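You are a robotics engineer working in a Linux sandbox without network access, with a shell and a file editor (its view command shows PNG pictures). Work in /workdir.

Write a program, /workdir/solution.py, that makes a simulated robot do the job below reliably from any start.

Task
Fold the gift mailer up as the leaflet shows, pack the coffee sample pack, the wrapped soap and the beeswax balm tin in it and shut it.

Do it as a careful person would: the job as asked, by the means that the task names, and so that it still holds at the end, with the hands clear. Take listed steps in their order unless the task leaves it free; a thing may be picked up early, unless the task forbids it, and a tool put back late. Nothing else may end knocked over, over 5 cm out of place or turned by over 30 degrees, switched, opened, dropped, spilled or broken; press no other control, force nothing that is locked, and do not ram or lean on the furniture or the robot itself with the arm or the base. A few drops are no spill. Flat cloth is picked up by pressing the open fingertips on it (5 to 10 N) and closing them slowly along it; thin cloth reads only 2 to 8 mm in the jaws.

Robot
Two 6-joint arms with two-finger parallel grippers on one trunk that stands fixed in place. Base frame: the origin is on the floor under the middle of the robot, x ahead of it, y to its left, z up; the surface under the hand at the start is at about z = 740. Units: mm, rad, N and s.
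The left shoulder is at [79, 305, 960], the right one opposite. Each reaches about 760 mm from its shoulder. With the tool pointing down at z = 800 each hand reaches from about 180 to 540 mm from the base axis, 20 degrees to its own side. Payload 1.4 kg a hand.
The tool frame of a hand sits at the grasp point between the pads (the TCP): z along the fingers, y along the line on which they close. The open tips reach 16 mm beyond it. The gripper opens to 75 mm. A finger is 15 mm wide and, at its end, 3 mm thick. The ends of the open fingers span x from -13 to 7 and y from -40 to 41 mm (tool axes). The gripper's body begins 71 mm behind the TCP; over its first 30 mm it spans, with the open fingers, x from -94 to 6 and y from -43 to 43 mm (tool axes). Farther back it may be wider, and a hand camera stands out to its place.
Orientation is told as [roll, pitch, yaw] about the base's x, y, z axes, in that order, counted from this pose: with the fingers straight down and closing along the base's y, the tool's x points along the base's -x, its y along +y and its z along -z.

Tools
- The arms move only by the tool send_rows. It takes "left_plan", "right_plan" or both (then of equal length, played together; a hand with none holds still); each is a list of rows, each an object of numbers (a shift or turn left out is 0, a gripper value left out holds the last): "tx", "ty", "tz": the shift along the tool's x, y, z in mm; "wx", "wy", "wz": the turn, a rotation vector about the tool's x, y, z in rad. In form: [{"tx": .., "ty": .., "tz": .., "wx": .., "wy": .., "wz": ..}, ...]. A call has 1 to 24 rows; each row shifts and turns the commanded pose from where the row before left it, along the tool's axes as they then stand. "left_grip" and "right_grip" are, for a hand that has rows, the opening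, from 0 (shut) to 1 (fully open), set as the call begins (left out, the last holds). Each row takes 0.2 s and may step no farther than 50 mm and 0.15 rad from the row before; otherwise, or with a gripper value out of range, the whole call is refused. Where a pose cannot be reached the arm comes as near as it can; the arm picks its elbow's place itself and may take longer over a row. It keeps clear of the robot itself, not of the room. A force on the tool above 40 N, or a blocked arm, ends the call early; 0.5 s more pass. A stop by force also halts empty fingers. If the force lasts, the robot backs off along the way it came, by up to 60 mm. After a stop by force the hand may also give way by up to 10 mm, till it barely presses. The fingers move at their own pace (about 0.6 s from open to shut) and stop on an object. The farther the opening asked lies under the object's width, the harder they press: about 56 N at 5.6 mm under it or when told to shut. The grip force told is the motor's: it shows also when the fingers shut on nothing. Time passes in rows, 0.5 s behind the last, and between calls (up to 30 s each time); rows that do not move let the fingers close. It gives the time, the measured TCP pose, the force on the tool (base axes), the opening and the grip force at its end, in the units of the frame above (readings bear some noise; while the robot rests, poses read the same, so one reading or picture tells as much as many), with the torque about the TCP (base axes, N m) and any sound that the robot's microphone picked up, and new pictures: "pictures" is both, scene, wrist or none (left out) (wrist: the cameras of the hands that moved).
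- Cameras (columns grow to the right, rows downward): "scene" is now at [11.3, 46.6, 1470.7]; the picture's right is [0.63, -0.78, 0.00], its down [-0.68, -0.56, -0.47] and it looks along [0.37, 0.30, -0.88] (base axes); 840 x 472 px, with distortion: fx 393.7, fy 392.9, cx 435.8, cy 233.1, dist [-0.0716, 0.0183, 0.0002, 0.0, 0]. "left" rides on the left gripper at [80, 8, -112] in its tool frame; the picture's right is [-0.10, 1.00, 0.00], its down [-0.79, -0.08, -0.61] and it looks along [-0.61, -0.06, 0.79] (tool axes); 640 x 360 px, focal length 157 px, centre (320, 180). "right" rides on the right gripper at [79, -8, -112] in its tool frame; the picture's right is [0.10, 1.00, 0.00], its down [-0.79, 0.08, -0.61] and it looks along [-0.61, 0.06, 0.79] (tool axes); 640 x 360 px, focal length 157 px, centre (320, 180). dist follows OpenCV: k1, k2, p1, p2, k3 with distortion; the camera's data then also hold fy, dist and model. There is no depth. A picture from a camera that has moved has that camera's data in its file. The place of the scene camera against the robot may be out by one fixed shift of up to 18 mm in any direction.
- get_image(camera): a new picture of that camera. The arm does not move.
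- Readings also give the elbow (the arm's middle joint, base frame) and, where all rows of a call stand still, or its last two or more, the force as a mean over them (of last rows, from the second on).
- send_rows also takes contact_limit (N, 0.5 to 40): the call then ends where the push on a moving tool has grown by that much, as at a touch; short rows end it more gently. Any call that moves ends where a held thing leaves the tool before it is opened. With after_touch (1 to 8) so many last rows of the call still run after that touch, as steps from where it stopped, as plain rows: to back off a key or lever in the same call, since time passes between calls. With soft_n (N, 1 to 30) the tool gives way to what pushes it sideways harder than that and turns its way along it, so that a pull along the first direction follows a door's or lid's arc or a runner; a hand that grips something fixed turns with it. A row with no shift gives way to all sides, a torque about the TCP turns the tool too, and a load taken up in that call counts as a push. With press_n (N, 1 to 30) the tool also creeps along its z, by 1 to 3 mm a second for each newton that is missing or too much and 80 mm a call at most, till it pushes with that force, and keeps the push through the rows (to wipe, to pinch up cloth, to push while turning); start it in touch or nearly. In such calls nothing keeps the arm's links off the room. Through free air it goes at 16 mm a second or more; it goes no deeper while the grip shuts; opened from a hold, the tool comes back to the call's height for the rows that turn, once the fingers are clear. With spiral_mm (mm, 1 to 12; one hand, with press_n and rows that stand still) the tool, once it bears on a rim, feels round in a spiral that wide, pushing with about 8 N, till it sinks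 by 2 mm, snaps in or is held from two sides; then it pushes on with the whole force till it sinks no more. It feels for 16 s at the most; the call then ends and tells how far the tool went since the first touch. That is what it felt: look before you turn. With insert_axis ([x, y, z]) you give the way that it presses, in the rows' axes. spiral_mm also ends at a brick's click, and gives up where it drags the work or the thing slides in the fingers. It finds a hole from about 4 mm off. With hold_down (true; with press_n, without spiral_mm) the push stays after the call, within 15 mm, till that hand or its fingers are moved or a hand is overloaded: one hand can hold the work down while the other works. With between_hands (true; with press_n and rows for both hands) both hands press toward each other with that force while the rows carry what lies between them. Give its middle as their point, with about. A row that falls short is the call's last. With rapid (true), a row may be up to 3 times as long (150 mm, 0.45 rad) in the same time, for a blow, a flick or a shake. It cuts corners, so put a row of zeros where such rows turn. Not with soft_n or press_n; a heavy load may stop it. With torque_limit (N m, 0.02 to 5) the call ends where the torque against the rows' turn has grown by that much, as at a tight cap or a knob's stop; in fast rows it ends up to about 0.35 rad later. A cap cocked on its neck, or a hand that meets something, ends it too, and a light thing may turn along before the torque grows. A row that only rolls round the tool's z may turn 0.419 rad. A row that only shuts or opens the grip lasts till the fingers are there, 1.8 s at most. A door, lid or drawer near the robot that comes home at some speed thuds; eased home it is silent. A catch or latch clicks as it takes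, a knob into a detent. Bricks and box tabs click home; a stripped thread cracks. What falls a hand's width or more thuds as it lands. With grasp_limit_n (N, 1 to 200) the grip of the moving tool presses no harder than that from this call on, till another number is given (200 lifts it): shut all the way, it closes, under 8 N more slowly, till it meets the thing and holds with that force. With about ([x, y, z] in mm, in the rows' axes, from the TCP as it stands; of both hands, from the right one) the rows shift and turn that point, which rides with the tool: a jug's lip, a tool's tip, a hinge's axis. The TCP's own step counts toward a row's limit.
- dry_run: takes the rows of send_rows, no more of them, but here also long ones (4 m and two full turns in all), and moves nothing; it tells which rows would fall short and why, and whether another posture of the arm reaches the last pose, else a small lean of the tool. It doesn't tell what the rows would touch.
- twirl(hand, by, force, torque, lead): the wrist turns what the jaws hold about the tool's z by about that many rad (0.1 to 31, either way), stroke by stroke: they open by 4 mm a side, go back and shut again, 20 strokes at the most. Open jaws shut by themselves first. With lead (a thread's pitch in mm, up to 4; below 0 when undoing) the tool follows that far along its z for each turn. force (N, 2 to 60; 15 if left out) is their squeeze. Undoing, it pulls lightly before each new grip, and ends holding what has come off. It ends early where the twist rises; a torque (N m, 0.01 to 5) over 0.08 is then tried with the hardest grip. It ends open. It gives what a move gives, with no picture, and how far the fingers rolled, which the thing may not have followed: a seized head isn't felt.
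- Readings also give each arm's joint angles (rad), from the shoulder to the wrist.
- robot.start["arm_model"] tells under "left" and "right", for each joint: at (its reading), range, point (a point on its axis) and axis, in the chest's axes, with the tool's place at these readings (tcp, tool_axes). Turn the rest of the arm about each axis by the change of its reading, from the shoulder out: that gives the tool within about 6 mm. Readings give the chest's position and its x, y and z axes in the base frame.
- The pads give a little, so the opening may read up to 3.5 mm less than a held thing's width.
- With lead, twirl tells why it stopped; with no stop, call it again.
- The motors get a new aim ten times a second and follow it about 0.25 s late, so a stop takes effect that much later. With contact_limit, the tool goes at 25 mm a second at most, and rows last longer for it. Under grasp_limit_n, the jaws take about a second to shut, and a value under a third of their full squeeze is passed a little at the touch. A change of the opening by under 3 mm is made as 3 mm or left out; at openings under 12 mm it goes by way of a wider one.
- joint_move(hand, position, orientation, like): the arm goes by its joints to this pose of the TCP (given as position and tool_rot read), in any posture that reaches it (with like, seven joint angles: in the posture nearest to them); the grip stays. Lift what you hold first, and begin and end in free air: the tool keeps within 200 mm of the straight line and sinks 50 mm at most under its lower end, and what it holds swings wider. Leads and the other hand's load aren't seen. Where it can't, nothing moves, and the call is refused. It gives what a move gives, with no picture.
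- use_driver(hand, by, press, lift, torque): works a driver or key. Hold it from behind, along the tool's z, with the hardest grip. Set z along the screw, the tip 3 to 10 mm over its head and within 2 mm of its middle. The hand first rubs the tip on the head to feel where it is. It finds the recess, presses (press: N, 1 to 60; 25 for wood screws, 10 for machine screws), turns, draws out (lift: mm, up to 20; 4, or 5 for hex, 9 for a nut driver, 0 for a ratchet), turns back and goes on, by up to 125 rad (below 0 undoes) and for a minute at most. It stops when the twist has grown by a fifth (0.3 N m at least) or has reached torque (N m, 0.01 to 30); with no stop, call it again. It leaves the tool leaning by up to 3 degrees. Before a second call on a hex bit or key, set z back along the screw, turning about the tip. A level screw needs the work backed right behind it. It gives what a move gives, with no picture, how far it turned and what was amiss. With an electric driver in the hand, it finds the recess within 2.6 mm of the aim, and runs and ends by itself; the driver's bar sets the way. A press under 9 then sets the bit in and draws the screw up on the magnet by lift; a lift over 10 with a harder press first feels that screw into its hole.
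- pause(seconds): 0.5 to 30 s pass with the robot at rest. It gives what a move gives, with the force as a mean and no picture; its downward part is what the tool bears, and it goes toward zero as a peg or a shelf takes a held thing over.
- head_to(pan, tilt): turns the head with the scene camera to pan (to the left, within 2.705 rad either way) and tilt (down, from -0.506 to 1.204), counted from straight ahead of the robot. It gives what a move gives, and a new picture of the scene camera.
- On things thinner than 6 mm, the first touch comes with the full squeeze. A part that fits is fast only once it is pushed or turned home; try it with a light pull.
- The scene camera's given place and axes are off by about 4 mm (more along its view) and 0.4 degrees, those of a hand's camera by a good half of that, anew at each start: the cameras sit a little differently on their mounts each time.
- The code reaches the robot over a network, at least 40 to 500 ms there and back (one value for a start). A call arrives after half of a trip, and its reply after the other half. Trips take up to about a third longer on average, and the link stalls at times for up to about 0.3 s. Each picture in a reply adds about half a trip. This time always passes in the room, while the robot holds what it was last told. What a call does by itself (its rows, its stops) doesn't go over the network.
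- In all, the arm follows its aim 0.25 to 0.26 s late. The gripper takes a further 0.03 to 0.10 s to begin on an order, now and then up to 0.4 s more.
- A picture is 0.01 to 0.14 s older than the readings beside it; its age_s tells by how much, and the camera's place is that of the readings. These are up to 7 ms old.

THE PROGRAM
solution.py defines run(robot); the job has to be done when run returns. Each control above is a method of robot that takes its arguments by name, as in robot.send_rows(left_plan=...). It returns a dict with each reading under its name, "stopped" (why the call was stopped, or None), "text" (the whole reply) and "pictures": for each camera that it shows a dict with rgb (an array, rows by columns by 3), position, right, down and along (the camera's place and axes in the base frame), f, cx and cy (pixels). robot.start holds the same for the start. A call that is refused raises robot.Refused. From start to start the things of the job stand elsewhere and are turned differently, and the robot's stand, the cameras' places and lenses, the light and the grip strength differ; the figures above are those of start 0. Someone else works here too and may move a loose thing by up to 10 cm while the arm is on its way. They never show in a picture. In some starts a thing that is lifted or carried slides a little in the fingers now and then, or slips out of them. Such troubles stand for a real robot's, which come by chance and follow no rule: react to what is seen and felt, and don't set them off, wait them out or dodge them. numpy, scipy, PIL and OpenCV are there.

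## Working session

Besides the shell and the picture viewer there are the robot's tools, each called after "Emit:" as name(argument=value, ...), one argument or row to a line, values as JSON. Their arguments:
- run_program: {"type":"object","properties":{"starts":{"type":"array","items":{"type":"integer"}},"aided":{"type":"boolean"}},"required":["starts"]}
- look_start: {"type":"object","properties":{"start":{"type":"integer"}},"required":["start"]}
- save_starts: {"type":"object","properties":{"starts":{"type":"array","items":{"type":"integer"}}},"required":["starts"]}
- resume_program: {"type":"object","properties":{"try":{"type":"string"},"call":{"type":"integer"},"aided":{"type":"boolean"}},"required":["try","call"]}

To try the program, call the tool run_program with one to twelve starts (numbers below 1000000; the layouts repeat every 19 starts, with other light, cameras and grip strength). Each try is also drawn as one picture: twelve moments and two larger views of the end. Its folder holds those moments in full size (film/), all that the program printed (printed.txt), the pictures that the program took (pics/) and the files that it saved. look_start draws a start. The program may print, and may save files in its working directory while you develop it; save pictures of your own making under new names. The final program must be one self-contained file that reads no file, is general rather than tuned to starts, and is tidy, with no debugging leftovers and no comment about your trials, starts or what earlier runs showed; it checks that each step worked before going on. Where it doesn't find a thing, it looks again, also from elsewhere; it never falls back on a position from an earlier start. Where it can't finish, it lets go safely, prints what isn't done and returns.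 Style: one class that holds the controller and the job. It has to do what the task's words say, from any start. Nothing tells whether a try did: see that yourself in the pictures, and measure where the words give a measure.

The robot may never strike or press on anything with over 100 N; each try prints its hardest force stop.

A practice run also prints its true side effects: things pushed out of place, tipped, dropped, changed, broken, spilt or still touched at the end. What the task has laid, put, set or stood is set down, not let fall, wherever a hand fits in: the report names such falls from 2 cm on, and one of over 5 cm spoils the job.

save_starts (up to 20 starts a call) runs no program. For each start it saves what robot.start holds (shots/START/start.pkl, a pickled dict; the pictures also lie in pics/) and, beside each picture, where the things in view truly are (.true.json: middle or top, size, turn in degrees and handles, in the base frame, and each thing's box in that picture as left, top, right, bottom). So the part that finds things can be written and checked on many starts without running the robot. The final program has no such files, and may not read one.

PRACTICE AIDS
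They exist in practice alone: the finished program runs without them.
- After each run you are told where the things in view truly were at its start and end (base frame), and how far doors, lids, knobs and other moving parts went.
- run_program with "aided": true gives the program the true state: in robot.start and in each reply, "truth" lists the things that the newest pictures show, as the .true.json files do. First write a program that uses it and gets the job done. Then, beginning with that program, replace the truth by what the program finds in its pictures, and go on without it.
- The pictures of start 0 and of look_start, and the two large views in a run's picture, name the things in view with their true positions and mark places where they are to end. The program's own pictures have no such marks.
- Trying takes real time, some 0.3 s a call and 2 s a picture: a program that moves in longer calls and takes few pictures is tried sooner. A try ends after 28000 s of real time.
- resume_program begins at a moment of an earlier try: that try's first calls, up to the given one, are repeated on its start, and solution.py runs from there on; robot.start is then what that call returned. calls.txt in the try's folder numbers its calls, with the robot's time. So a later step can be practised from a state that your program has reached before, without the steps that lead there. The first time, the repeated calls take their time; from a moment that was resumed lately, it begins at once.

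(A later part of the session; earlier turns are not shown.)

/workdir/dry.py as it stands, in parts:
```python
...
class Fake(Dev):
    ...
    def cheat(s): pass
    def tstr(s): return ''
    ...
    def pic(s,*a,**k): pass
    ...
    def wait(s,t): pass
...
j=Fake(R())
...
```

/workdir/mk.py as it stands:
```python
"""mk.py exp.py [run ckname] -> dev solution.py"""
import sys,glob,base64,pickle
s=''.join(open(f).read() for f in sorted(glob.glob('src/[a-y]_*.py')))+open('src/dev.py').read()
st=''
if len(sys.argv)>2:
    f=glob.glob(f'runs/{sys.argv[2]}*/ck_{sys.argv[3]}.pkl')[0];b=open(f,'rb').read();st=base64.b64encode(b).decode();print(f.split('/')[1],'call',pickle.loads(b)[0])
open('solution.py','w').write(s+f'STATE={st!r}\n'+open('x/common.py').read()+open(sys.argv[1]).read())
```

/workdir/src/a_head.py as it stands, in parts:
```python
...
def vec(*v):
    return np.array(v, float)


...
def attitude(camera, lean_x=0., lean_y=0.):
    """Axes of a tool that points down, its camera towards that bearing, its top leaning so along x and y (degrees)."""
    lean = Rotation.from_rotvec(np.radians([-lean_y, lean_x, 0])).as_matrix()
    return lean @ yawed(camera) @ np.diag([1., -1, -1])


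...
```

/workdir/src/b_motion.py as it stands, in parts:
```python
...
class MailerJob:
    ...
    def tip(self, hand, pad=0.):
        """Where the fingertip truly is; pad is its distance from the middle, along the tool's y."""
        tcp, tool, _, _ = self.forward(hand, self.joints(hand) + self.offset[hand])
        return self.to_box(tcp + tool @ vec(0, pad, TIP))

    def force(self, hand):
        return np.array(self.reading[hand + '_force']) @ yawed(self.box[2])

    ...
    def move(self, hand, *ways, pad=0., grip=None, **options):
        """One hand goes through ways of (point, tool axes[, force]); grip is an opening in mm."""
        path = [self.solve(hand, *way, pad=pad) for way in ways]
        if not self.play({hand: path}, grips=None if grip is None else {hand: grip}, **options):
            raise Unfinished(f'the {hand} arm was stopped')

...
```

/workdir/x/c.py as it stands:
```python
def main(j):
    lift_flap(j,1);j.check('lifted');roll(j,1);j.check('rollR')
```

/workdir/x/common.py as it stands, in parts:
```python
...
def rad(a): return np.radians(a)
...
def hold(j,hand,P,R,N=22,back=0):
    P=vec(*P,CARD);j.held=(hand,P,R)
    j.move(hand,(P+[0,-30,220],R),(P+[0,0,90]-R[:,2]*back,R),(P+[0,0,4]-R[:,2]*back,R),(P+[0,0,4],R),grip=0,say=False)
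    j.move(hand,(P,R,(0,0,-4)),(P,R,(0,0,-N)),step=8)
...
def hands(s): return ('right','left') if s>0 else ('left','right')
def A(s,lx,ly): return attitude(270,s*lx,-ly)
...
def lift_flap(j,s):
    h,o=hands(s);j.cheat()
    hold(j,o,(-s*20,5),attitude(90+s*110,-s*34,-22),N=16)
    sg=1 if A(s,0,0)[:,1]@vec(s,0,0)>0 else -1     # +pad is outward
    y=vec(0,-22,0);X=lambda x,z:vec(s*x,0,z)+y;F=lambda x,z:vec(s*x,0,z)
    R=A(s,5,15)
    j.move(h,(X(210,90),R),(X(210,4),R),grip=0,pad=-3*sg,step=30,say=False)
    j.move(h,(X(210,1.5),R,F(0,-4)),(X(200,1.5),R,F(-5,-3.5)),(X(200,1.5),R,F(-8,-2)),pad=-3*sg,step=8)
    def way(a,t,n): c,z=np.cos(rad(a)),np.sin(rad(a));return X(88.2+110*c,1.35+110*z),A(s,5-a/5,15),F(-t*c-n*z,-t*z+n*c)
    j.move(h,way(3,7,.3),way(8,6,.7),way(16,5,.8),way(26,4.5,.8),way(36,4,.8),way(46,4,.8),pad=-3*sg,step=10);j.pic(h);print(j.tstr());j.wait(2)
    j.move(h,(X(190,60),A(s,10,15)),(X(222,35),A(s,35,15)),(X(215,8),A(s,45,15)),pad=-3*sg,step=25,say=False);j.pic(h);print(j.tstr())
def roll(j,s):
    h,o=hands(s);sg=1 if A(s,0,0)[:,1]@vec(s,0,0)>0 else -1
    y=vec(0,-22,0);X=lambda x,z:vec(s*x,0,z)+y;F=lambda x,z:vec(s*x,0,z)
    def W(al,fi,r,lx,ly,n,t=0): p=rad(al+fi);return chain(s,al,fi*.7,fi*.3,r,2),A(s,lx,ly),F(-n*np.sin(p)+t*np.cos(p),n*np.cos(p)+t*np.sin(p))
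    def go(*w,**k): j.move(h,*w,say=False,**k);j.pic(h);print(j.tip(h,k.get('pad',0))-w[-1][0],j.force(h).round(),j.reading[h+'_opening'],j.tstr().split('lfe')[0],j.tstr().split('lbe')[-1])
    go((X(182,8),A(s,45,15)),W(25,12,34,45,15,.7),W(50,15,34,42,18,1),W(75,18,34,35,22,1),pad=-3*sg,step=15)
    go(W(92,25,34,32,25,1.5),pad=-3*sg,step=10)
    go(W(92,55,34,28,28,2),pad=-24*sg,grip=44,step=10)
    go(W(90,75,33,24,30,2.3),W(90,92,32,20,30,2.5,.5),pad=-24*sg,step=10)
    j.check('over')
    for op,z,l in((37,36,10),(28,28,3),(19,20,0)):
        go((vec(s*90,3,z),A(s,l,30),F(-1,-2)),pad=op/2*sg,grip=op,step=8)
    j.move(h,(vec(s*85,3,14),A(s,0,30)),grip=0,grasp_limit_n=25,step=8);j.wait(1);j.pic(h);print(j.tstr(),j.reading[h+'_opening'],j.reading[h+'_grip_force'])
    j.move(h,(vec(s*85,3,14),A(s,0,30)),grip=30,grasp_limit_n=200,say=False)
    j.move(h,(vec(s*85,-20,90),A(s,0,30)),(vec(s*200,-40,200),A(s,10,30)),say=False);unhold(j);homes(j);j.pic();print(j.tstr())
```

Emit:
resume_program(
  try="041_start17",
  call=122,
  aided=true,
)

```text
start 17: the program ran to its end; ended at 357 s after 31 calls; force stops 0; side effects: none; picture: runs/043_start17/film.png
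truly, at the start (base frame, mm): gift mailer middle [367.0, 133.0, 741.0], turned -81.0 degrees; coffee sample pack middle [437.0, -128.0, 756.0], turned -81.0 degrees; gift mailer inside top [371.0, 134.0, 743.0], turned -81.0 degrees; wrapped soap middle [351.0, -141.0, 756.0], turned -81.0 degrees; beeswax balm tin middle [279.0, -152.0, 756.0], turned -81.0 degrees; goods board middle [363.0, -139.0, 744.0], turned -81.0 degrees; gift mailer front wall middle [293.0, 122.0, 741.0], turned to 0.0 degrees (shut 90.0, open 0.0); gift mailer right inner wall middle [393.0, -39.0, 741.0], turned to 0.0 degrees (shut 90.0, open 0.0); gift mailer right front ear middle [310.0, 17.0, 741.0], turned to -0.0 degrees (shut 90.0, open 0.0); gift mailer right wall top middle [389.0, -10.0, 741.0], turned to -0.0 degrees (shut 90.0, open 0.0); gift mailer left front ear middle [278.0, 227.0, 741.0], turned to -0.0 degrees (shut 90.0, open 0.0); gift mailer right outer wall middle [384.0, 19.0, 741.0], turned to -0.0 degrees (shut 90.0, open 0.0); gift mailer left outer wall middle [349.0, 247.0, 741.0], turned to -0.0 degrees (shut 90.0, open 0.0); gift mailer left wall top middle [345.0, 276.0, 741.0], turned to -0.0 degrees (shut 90.0, open 0.0); gift mailer back wall middle [442.0, 144.0, 741.0], turned to -0.0 degrees (shut 90.0, open 0.0); gift mailer right back ear middle [456.0, 39.0, 741.0], turned to 0.0 degrees (shut 90.0, open 0.0)
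truly, at the end (base frame, mm): gift mailer middle [392.0, 208.0, 741.0], turned -83.0 degrees; coffee sample pack middle [437.0, -128.0, 756.0], turned -81.0 degrees; gift mailer inside top [396.0, 208.0, 743.0], turned -83.0 degrees; wrapped soap middle [351.0, -141.0, 756.0], turned -81.0 degrees; beeswax balm tin middle [279.0, -152.0, 756.0], turned -81.0 degrees; gift mailer left lid wing middle [458.0, 313.0, 838.0], turned to 0.1 degrees (shut 90.0, open 0.0); gift mailer left front ear middle [348.0, 294.0, 769.0], turned to 74.3 degrees (shut 90.0, open 0.0); gift mailer left inner wall middle [370.0, 380.0, 742.0], turned to -0.0 degrees (shut 90.0, open 0.0); gift mailer left wall top middle [373.0, 352.0, 742.0], turned to 0.0 degrees (shut 90.0, open 0.0); gift mailer left back ear middle [417.0, 299.0, 772.0], turned to 82.8 degrees (shut 90.0, open 0.0); gift mailer left outer wall middle [377.0, 322.0, 742.0], turned to 0.0 degrees (shut 90.0, open 0.0); gift mailer tuck flap middle [481.0, 219.0, 905.0], turned to 26.3 degrees (shut 90.0, open 0.0); gift mailer lid middle [470.0, 218.0, 837.0], turned to -0.6 degrees (shut 90.0, open 0.0); gift mailer front wall middle [340.0, 201.0, 767.0], turned to 81.6 degrees (shut 90.0, open 0.0); goods board middle [363.0, -139.0, 744.0], turned -81.0 degrees; yellow t-shirt middle [537.0, -385.0, 773.0], its own corners (two of the hem, then the upper outer ends) [[540.0, -451.0, 741.0], [542.0, -395.0, 741.0], [635.0, -357.0, 741.0], [459.0, -443.0, 746.0]], the middle of its top edge [543.0, -303.0, 742.0], 20% lying open
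truly, parts that move: gift mailer front wall turns from 90 (shut) to 0 (open) degrees: 0 at the start, 0 to 81.8 on the way, 81.6 at the end; gift mailer right inner wall turns from 90 (shut) to 0 (open) degrees: 0 at the start, -0.1 to 0 on the way, -0.1 at the end; gift mailer right front ear turns from 90 (shut) to 0 (open) degrees: -0 at the start, -0 to 90.5 on the way, 83.7 at the end; gift mailer right wall top turns from 90 (shut) to 0 (open) degrees: -0 at the start, -0.3 to 0.1 on the way, -0.3 at the end; gift mailer left front ear turns from 90 (shut) to 0 (open) degrees: -0 at the start, -0 to 74.3 on the way, 74.3 at the end; gift mailer right outer wall turns from 90 (shut) to 0 (open) degrees: -0 at the start, -0 to 0.6 on the way, 0.6 at the end; gift mailer left outer wall turns from 90 (shut) to 0 (open) degrees: -0 at the start, -0 to -0 on the way, 0 at the end; gift mailer left wall top turns from 90 (shut) to 0 (open) degrees: -0 at the start, -0 to -0 on the way, 0 at the end
124 l to [-20.    5.    2.7] at [-19.4   3.4   4. ] F [-1. -2. 21.] op 0 gap 487 box 391,208,-83 fw=82 bw=73 lfe=74 lbe=83 rfe=80 rbe=82
126 r to [200.  -22.    1.5] at [194.4 -25.8   0.2] F [5. 5. 2.] op 0 gap 98 box 391,208,-83 fw=82 bw=73 lfe=74 lbe=83 rfe=80 rbe=82
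127 r to [164.6 -22.   80.5] at [143.  -22.   80.1] F [-0.  1. -0.] op 0 gap 98 box 391,208,-83 fw=82 bw=73 lfe=74 lbe=83 rfe=80 rbe=82
box 391,208,-83 fw=82 bw=73 lfe=74 lbe=83 rfe=80 rbe=82
box 391,208,-83 fw=82 bw=73 lfe=74 lbe=83 rfe=80 rbe=82
checkpoint lifted 131 box 391,208,-83 fw=82 bw=73 lfe=74 lbe=83 rfe=80 rbe=82
[-3.3 -2.1 -0.4] [ 1.  1. -3.] 0.0 box 392,208,-83 fw=82 bw=73  =83 rfe=80 rbe=82
[-4.6 -2.4  2.6] [ 1. -1.  1.] 0.0 box 392,208,-83 fw=82 bw=73  =83 rfe=80 rbe=82
[-0.1 -5.1 -3. ] [ 3. -3.  2.] 43.9 box 392,208,-83 fw=82 bw=73  =83 rfe=80 rbe=82
[  8.4  -7.9 -13. ] [ 1. -1.  0.] 43.9 box 392,208,-83 fw=82 bw=73  =83 rfe=80 rbe=82
checkpoint over 139 box 392,208,-83 fw=82 bw=73 lfe=74 lbe=83 rfe=80 rbe=82
[-1.8 -5.3 -5. ] [ 4. -4. -0.] 36.7 box 392,208,-83 fw=82 bw=73  =83 rfe=87 rbe=82
[-4.3 -4.4 -5.2] [ 6. -5. -0.] 27.7 box 392,208,-83 fw=82 bw=73  =83 rfe=90 rbe=82
[-4.5 -3.8 -4.3] [ 6. -4.  0.] 18.7 box 392,208,-83 fw=82 bw=73  =83 rfe=90 rbe=82
146 r to [85.  3. 14.] at [85.9  1.3 10.9] F [-7.  5.  1.] op 2 gap 23 box 392,208,-83 fw=82 bw=73 lfe=74 lbe=83 rfe=90 rbe=82
box 392,208,-83 fw=82 bw=73 lfe=74 lbe=83 rfe=90 rbe=82 2.2 31.0
box 392,208,-83 fw=82 tf=26 lfe=74 lbe=83
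checkpoint rollR 153 box 392,208,-83 fw=82 tf=26 lfe=74 lbe=83
```

```bash
cd /workdir && python - <<'E'
s=open('x/common.py').read()
a=s.index('    R=A(s,5,15)\n');b=s.index('def roll')
s=s[:a]+'''    R=A(s,12,12);pad=20*sg
    j.move(h,(X(210,90),R),(X(210,4),R),grip=40,pad=pad,step=30,say=False)
    j.move(h,(X(210,1.5),R,F(0,-4)),(X(200,1.5),R,F(-5,-3.5)),(X(200,1.5),R,F(-7,-2.5)),pad=pad,step=8)
    def way(a,t,n): c,z=np.cos(rad(a)),np.sin(rad(a));return X(88.2+110*c,110*z),A(s,12-a/6,12),F(-t*c-n*z,-t*z+n*c)
    j.move(h,way(3,7,.3),way(8,6,.7),way(16,5,.8),way(26,4.5,.8),way(36,4,.8),way(46,4,.8),pad=pad,step=10);j.pic(h);print(j.tstr());j.wait(2)
    j.move(h,(X(200,75),A(s,10,15)),(X(255,55),A(s,25,15)),pad=pad,step=25,say=False)
    j.move(h,(X(230,40),A(s,35,15)),(X(215,8),A(s,45,15)),pad=-3*sg,grip=0,step=25,say=False);j.pic(h);print(j.tstr())
'''+s[b:]
open('x/common.py','w').write(s)
E
python mk.py x/c.py 041 ears && python dry.py
```

```text
041_start17 call 122
-- lifted
-- over
-- rollR
```

Emit:
resume_program(
  try="041_start17",
  call=122,
  aided=true,
)

```text
start 17: the program ran to its end; ended at 358 s after 32 calls; force stops 0; side effects: none; picture: runs/044_start17/film.png
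truly, at the start (base frame, mm): gift mailer middle [367.0, 133.0, 741.0], turned -81.0 degrees; coffee sample pack middle [437.0, -128.0, 756.0], turned -81.0 degrees; gift mailer inside top [371.0, 134.0, 743.0], turned -81.0 degrees; wrapped soap middle [351.0, -141.0, 756.0], turned -81.0 degrees; beeswax balm tin middle [279.0, -152.0, 756.0], turned -81.0 degrees; goods board middle [363.0, -139.0, 744.0], turned -81.0 degrees; gift mailer front wall middle [293.0, 122.0, 741.0], turned to 0.0 degrees (shut 90.0, open 0.0); gift mailer right inner wall middle [393.0, -39.0, 741.0], turned to 0.0 degrees (shut 90.0, open 0.0); gift mailer right front ear middle [310.0, 17.0, 741.0], turned to -0.0 degrees (shut 90.0, open 0.0); gift mailer right wall top middle [389.0, -10.0, 741.0], turned to -0.0 degrees (shut 90.0, open 0.0); gift mailer left front ear middle [278.0, 227.0, 741.0], turned to -0.0 degrees (shut 90.0, open 0.0); gift mailer right outer wall middle [384.0, 19.0, 741.0], turned to -0.0 degrees (shut 90.0, open 0.0); gift mailer left outer wall middle [349.0, 247.0, 741.0], turned to -0.0 degrees (shut 90.0, open 0.0); gift mailer left wall top middle [345.0, 276.0, 741.0], turned to -0.0 degrees (shut 90.0, open 0.0); gift mailer back wall middle [442.0, 144.0, 741.0], turned to -0.0 degrees (shut 90.0, open 0.0); gift mailer right back ear middle [456.0, 39.0, 741.0], turned to 0.0 degrees (shut 90.0, open 0.0)
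truly, at the end (base frame, mm): gift mailer middle [392.0, 208.0, 741.0], turned -83.0 degrees; coffee sample pack middle [437.0, -128.0, 756.0], turned -81.0 degrees; gift mailer inside top [396.0, 208.0, 743.0], turned -83.0 degrees; wrapped soap middle [351.0, -141.0, 756.0], turned -81.0 degrees; beeswax balm tin middle [279.0, -152.0, 756.0], turned -81.0 degrees; gift mailer left lid wing middle [458.0, 313.0, 838.0], turned to 0.1 degrees (shut 90.0, open 0.0); gift mailer left front ear middle [348.0, 294.0, 769.0], turned to 74.3 degrees (shut 90.0, open 0.0); gift mailer left inner wall middle [369.0, 380.0, 742.0], turned to -0.0 degrees (shut 90.0, open 0.0); gift mailer left wall top middle [373.0, 352.0, 742.0], turned to 0.0 degrees (shut 90.0, open 0.0); gift mailer left back ear middle [417.0, 299.0, 772.0], turned to 82.8 degrees (shut 90.0, open 0.0); gift mailer left outer wall middle [377.0, 322.0, 742.0], turned to 0.0 degrees (shut 90.0, open 0.0); gift mailer tuck flap middle [481.0, 219.0, 905.0], turned to 26.3 degrees (shut 90.0, open 0.0); gift mailer lid middle [470.0, 218.0, 837.0], turned to -0.6 degrees (shut 90.0, open 0.0); gift mailer front wall middle [339.0, 201.0, 767.0], turned to 81.2 degrees (shut 90.0, open 0.0); goods board middle [363.0, -139.0, 744.0], turned -81.0 degrees; yellow t-shirt middle [537.0, -385.0, 773.0], its own corners (two of the hem, then the upper outer ends) [[540.0, -451.0, 741.0], [542.0, -395.0, 741.0], [635.0, -357.0, 741.0], [459.0, -443.0, 746.0]], the middle of its top edge [543.0, -303.0, 742.0], 20% lying open
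truly, parts that move: gift mailer front wall turns from 90 (shut) to 0 (open) degrees: 0 at the start, 0 to 81.8 on the way, 81.2 at the end; gift mailer right inner wall turns from 90 (shut) to 0 (open) degrees: 0 at the start, -0.1 to 0.1 on the way, 0.1 at the end; gift mailer right front ear turns from 90 (shut) to 0 (open) degrees: -0 at the start, -0 to 90.2 on the way, 83.7 at the end; gift mailer right wall top turns from 90 (shut) to 0 (open) degrees: -0 at the start, -0.1 to 0.1 on the way, -0.1 at the end; gift mailer left front ear turns from 90 (shut) to 0 (open) degrees: -0 at the start, -0 to 74.3 on the way, 74.3 at the end; gift mailer right outer wall turns from 90 (shut) to 0 (open) degrees: -0 at the start, -0 to 0.6 on the way, 0.6 at the end; gift mailer left outer wall turns from 90 (shut) to 0 (open) degrees: -0 at the start, -0 to -0 on the way, 0 at the end; gift mailer left wall top turns from 90 (shut) to 0 (open) degrees: -0 at the start, -0 to -0 on the way, 0 at the end
124 l to [-20.    5.    2.7] at [-19.    3.    3.9] F [-1. -3. 20.] op 0 gap 487 box 391,208,-83 fw=82 bw=73 lfe=74 lbe=83 rfe=80 rbe=82
126 r to [200.  -22.    1.5] at [195.  -26.5   0.1] F [3. 6. 0.] op 40 gap 96 box 391,208,-83 fw=82 bw=73 lfe=74 lbe=83 rfe=80 rbe=82
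127 r to [164.6 -22.   79.1] at [142.6 -22.4  79. ] F [ 3. -4. -0.] op 40 gap 83 box 391,208,-83 fw=82 bw=73 lfe=74 lbe=83 rfe=80 rbe=82
box 391,208,-83 fw=82 bw=73 lfe=74 lbe=83 rfe=80 rbe=82
box 391,208,-83 fw=82 bw=73 lfe=74 lbe=83 rfe=80 rbe=82
checkpoint lifted 132 box 391,208,-83 fw=82 bw=73 lfe=74 lbe=83 rfe=80 rbe=82
[-2.9 -1.9 -1.1] [ 0.  1. -1.] 0.0 box 392,208,-83 fw=82 bw=73  =83 rfe=80 rbe=82
[-4.2 -2.2  3.7] [ 2. -3. -1.] 0.0 box 392,208,-83 fw=82 bw=73  =83 rfe=80 rbe=82
[ 0.1 -3.8 -3.6] [ 1. -2.  0.] 43.9 box 392,208,-83 fw=82 bw=73  =83 rfe=80 rbe=82
[  7.3  -9.1 -14.3] [ 3. -2.  1.] 43.9 box 392,208,-83 fw=82 bw=73  =83 rfe=80 rbe=82
checkpoint over 140 box 392,208,-83 fw=82 bw=73 lfe=74 lbe=83 rfe=80 rbe=82
[-1.7 -5.3 -5.3] [ 6. -5.  2.] 36.7 box 392,208,-83 fw=82 bw=73  =83 rfe=87 rbe=82
[-3.9 -3.5 -4.6] [ 6. -4.  1.] 27.7 box 392,208,-83 fw=81 bw=73  =83 rfe=89 rbe=82
[-3.7 -3.6 -4.3] [ 5. -3.  2.] 18.7 box 392,208,-83 fw=81 bw=73  =83 rfe=89 rbe=82
147 r to [85.  3. 14.] at [84.6 -2.   9. ] F [ 6. -5. -0.] op 2 gap 23 box 392,208,-83 fw=81 bw=73 lfe=74 lbe=83 rfe=90 rbe=82
box 392,208,-83 fw=81 bw=73 lfe=74 lbe=83 rfe=90 rbe=82 2.2 23.9
box 392,208,-83 fw=81 tf=26 lfe=74 lbe=83
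checkpoint rollR 154 box 392,208,-83 fw=81 tf=26 lfe=74 lbe=83
```

```bash
cd /workdir && cat > x/d.py <<'E'
def main(j):
    s=1;h,o=hands(s);j.cheat();j.quiet=True
    hold(j,o,(-s*20,5),attitude(90+s*110,-s*34,-22),N=16)
    sg=1 if A(s,0,0)[:,1]@vec(s,0,0)>0 else -1;F=lambda x,z:vec(s*x,0,z)
    for y0,lx,ly,down,t,step in((-22,12,0,3,7,10),(-22,12,0,3,7,3),(-22,12,12,3,7,3),(-22,12,0,5,10,3),(-22,12,12,5,10,3),(-22,25,0,3,7,3),(-22,25,12,3,7,3),(-22,3,0,3,7,3),(-22,12,0,2,5,3),(0,12,0,3,7,3),(25,12,0,3,7,3),(-22,12,20,3,7,3),(-22,35,0,3,7,3),(-22,12,0,3,7,10)):
        X=lambda x,z:vec(s*x,y0,z);R=A(s,lx,ly);pad=20*sg;e=203.5 if y0==0 else 200
        j.move(h,(X(e+10,30),R),(X(e+10,4),R),grip=40,pad=pad,step=30)
        j.move(h,(X(e+10,1),R,F(0,-down)),(X(e,1),R,F(-t*.7,-down)),(X(e,1),R,F(-t,-down)),pad=pad,step=8);p=j.tip(h,pad);f=j.force(h)
        j.move(h,(X(e,2),R,F(-t,-.5)),(X(e-1,7),R,F(-t,0)),(X(e-2,16),R,F(-t*.9,-.3)),pad=pad,step=step);j.pic(h)
        print((y0,lx,ly,down,t,step),p,f.round(),j.tip(h,pad),j.tstr().split('rbe')[-1],j.tstr()[:16])
        j.move(h,(X(e+5,20),R),(X(e+10,30),R),pad=pad,step=20)
E
python mk.py x/d.py 041 ears && python dry.py
```

```text
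041_start17 call 122
```

Emit:
resume_program(
  try="041_start17",
  call=122,
  aided=true,
)

```text
start 17: the program ran to its end; ended at 439 s after 72 calls; force stops 0; side effects: parcel box is still touched; picture: runs/045_start17/film.png
truly, at the start (base frame, mm): gift mailer middle [367.0, 133.0, 741.0], turned -81.0 degrees; coffee sample pack middle [437.0, -128.0, 756.0], turned -81.0 degrees; gift mailer inside top [371.0, 134.0, 743.0], turned -81.0 degrees; wrapped soap middle [351.0, -141.0, 756.0], turned -81.0 degrees; beeswax balm tin middle [279.0, -152.0, 756.0], turned -81.0 degrees; goods board middle [363.0, -139.0, 744.0], turned -81.0 degrees; gift mailer front wall middle [293.0, 122.0, 741.0], turned to 0.0 degrees (shut 90.0, open 0.0); gift mailer right inner wall middle [393.0, -39.0, 741.0], turned to 0.0 degrees (shut 90.0, open 0.0); gift mailer right front ear middle [310.0, 17.0, 741.0], turned to -0.0 degrees (shut 90.0, open 0.0); gift mailer right wall top middle [389.0, -10.0, 741.0], turned to -0.0 degrees (shut 90.0, open 0.0); gift mailer left front ear middle [278.0, 227.0, 741.0], turned to -0.0 degrees (shut 90.0, open 0.0); gift mailer right outer wall middle [384.0, 19.0, 741.0], turned to -0.0 degrees (shut 90.0, open 0.0); gift mailer left outer wall middle [349.0, 247.0, 741.0], turned to -0.0 degrees (shut 90.0, open 0.0); gift mailer left wall top middle [345.0, 276.0, 741.0], turned to -0.0 degrees (shut 90.0, open 0.0); gift mailer back wall middle [442.0, 144.0, 741.0], turned to -0.0 degrees (shut 90.0, open 0.0); gift mailer right back ear middle [456.0, 39.0, 741.0], turned to 0.0 degrees (shut 90.0, open 0.0)
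truly, at the end (base frame, mm): gift mailer middle [392.0, 209.0, 741.0], turned -83.0 degrees; coffee sample pack middle [437.0, -128.0, 756.0], turned -81.0 degrees; gift mailer inside top [396.0, 209.0, 743.0], turned -83.0 degrees; wrapped soap middle [351.0, -141.0, 756.0], turned -81.0 degrees; beeswax balm tin middle [279.0, -152.0, 756.0], turned -81.0 degrees; gift mailer right inner wall middle [414.0, 36.0, 742.0], turned to 1.0 degrees (shut 90.0, open 0.0); gift mailer front wall middle [340.0, 202.0, 767.0], turned to 81.8 degrees (shut 90.0, open 0.0); gift mailer back wall middle [448.0, 216.0, 767.0], turned to 73.1 degrees (shut 90.0, open 0.0); gift mailer right wall top middle [410.0, 65.0, 742.0], turned to 0.8 degrees (shut 90.0, open 0.0); gift mailer left back ear middle [417.0, 300.0, 772.0], turned to 82.8 degrees (shut 90.0, open 0.0); gift mailer left front ear middle [348.0, 294.0, 769.0], turned to 74.3 degrees (shut 90.0, open 0.0); gift mailer left outer wall middle [377.0, 323.0, 742.0], turned to 0.0 degrees (shut 90.0, open 0.0); gift mailer right outer wall middle [407.0, 94.0, 741.0], turned to -0.0 degrees (shut 90.0, open 0.0); gift mailer right front ear middle [371.0, 117.0, 769.0], turned to 80.1 degrees (shut 90.0, open 0.0); gift mailer lid middle [470.0, 218.0, 837.0], turned to -0.6 degrees (shut 90.0, open 0.0); gift mailer right back ear middle [439.0, 126.0, 772.0], turned to 82.4 degrees (shut 90.0, open 0.0)
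truly, parts that move: gift mailer front wall turns from 90 (shut) to 0 (open) degrees: 0 at the start, 0 to 81.8 on the way, 81.8 at the end; gift mailer right inner wall turns from 90 (shut) to 0 (open) degrees: 0 at the start, 0 to 7.4 on the way, 1 at the end; gift mailer right front ear turns from 90 (shut) to 0 (open) degrees: -0 at the start, -0 to 80.2 on the way, 80.1 at the end; gift mailer right wall top turns from 90 (shut) to 0 (open) degrees: -0 at the start, -0.1 to 7.7 on the way, 0.8 at the end; gift mailer left front ear turns from 90 (shut) to 0 (open) degrees: -0 at the start, -0 to 74.3 on the way, 74.3 at the end; gift mailer right outer wall turns from 90 (shut) to 0 (open) degrees: -0 at the start, -0 to 4.6 on the way, -0 at the end; gift mailer left outer wall turns from 90 (shut) to 0 (open) degrees: -0 at the start, -0 to -0 on the way, 0 at the end; gift mailer left wall top turns from 90 (shut) to 0 (open) degrees: -0 at the start, -0 to -0 on the way, 0 at the end
(-22, 12, 0, 3, 7, 10) [195.2 -21.5  -1.5] [2. 7. 1.] [194.4 -21.6  14.1] =82 row=4 rwt=5 riw=4 box 391,208,-83 
(-22, 12, 0, 3, 7, 3) [195.1 -20.8  -1.9] [6. 1. 2.] [194.8 -20.7  11.1] =82 row=4 rwt=3 riw=3 box 391,208,-83 
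(-22, 12, 12, 3, 7, 3) [195.5 -25.3  -0.4] [ 7. -1.  1.] [195.4 -24.4  11.3] =82 row=3 rwt=3 riw=3 box 392,208,-83 
(-22, 12, 0, 5, 10, 3) [193.8 -23.6  -2. ] [12. -5.  2.] [192.3 -22.8  14.7] =82 row=2 rwt=8 riw=7 box 392,208,-83 
(-22, 12, 12, 5, 10, 3) [194.4 -25.9  -0.7] [10. -4.  3.] [193.4 -25.1  13.5] =82 row=3 rwt=4 riw=4 box 392,208,-83 
(-22, 25, 0, 3, 7, 3) [195.3 -22.4  -0.9] [6. 2. 1.] [193.9 -21.9  15.6] =82 row=4 rwt=5 riw=4 box 392,208,-83 
(-22, 25, 12, 3, 7, 3) [195.8 -26.2  -0.1] [ 7. -2.  2.] [194.8 -25.8  13.5] =82 row=3 rwt=4 riw=4 box 392,208,-83 
(-22, 3, 0, 3, 7, 3) [194.9 -22.   -2.3] [ 9. -2.  1.] [194.4 -21.3  12.4] =82 row=4 rwt=4 riw=3 box 392,208,-83 
(-22, 12, 0, 2, 5, 3) [195.9 -22.6  -1.4] [ 6. -3.  1.] [195.4 -22.2  11.3] =82 row=4 rwt=3 riw=2 box 392,208,-83 
(0, 12, 0, 3, 7, 3) [197.2  -0.8  -1.5] [ 3.  7. -0.] [196.3  -0.9  14.3] =82 row=5 rwt=5 riw=4 box 392,208,-83 
(25, 12, 0, 3, 7, 3) [194.4  22.1  -2.5] [ 8. -4.  1.] [193.4  22.8  12.6] =82 row=4 rwt=4 riw=4 box 392,208,-83 
(-22, 12, 20, 3, 7, 3) [195.  -28.6   0.4] [ 8. -2.  2.] [195.1 -28.2  10.2] =82 row=3 rwt=2 riw=2 box 392,208,-83 
(-22, 35, 0, 3, 7, 3) [195.4 -26.2  -0.9] [4. 0. 0.] [194.6 -26.   14. ] =82 row=4 rwt=4 riw=4 box 392,208,-83 
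(-22, 12, 0, 3, 7, 10) [194.8 -22.8  -1.4] [ 6. -0. -2.] [194.4 -22.4  11.6] =82 row=4 rwt=4 riw=3 box 392,209,-83
```

```bash
cd /workdir; ls
```

```text
L.py
cam.py
dry.py
dv.py
e1.py
e10.py
e2.py
e3.py
e4.py
e5.py
e6.py
e7.py
e8.py
e9.py
err.py
err2.py
fit0.py
fitguard.py
fr.py
fr2.py
fs.py
geo.py
guard.npy
guard_data.pkl
kin.py
lay.py
lib0.py
lib1.py
mk.py
mont.py
off.py
pics
plot.py
runs
shots
show.py
solution.py
src
start0
t1.py
t2.py
t3.py
v
x
```

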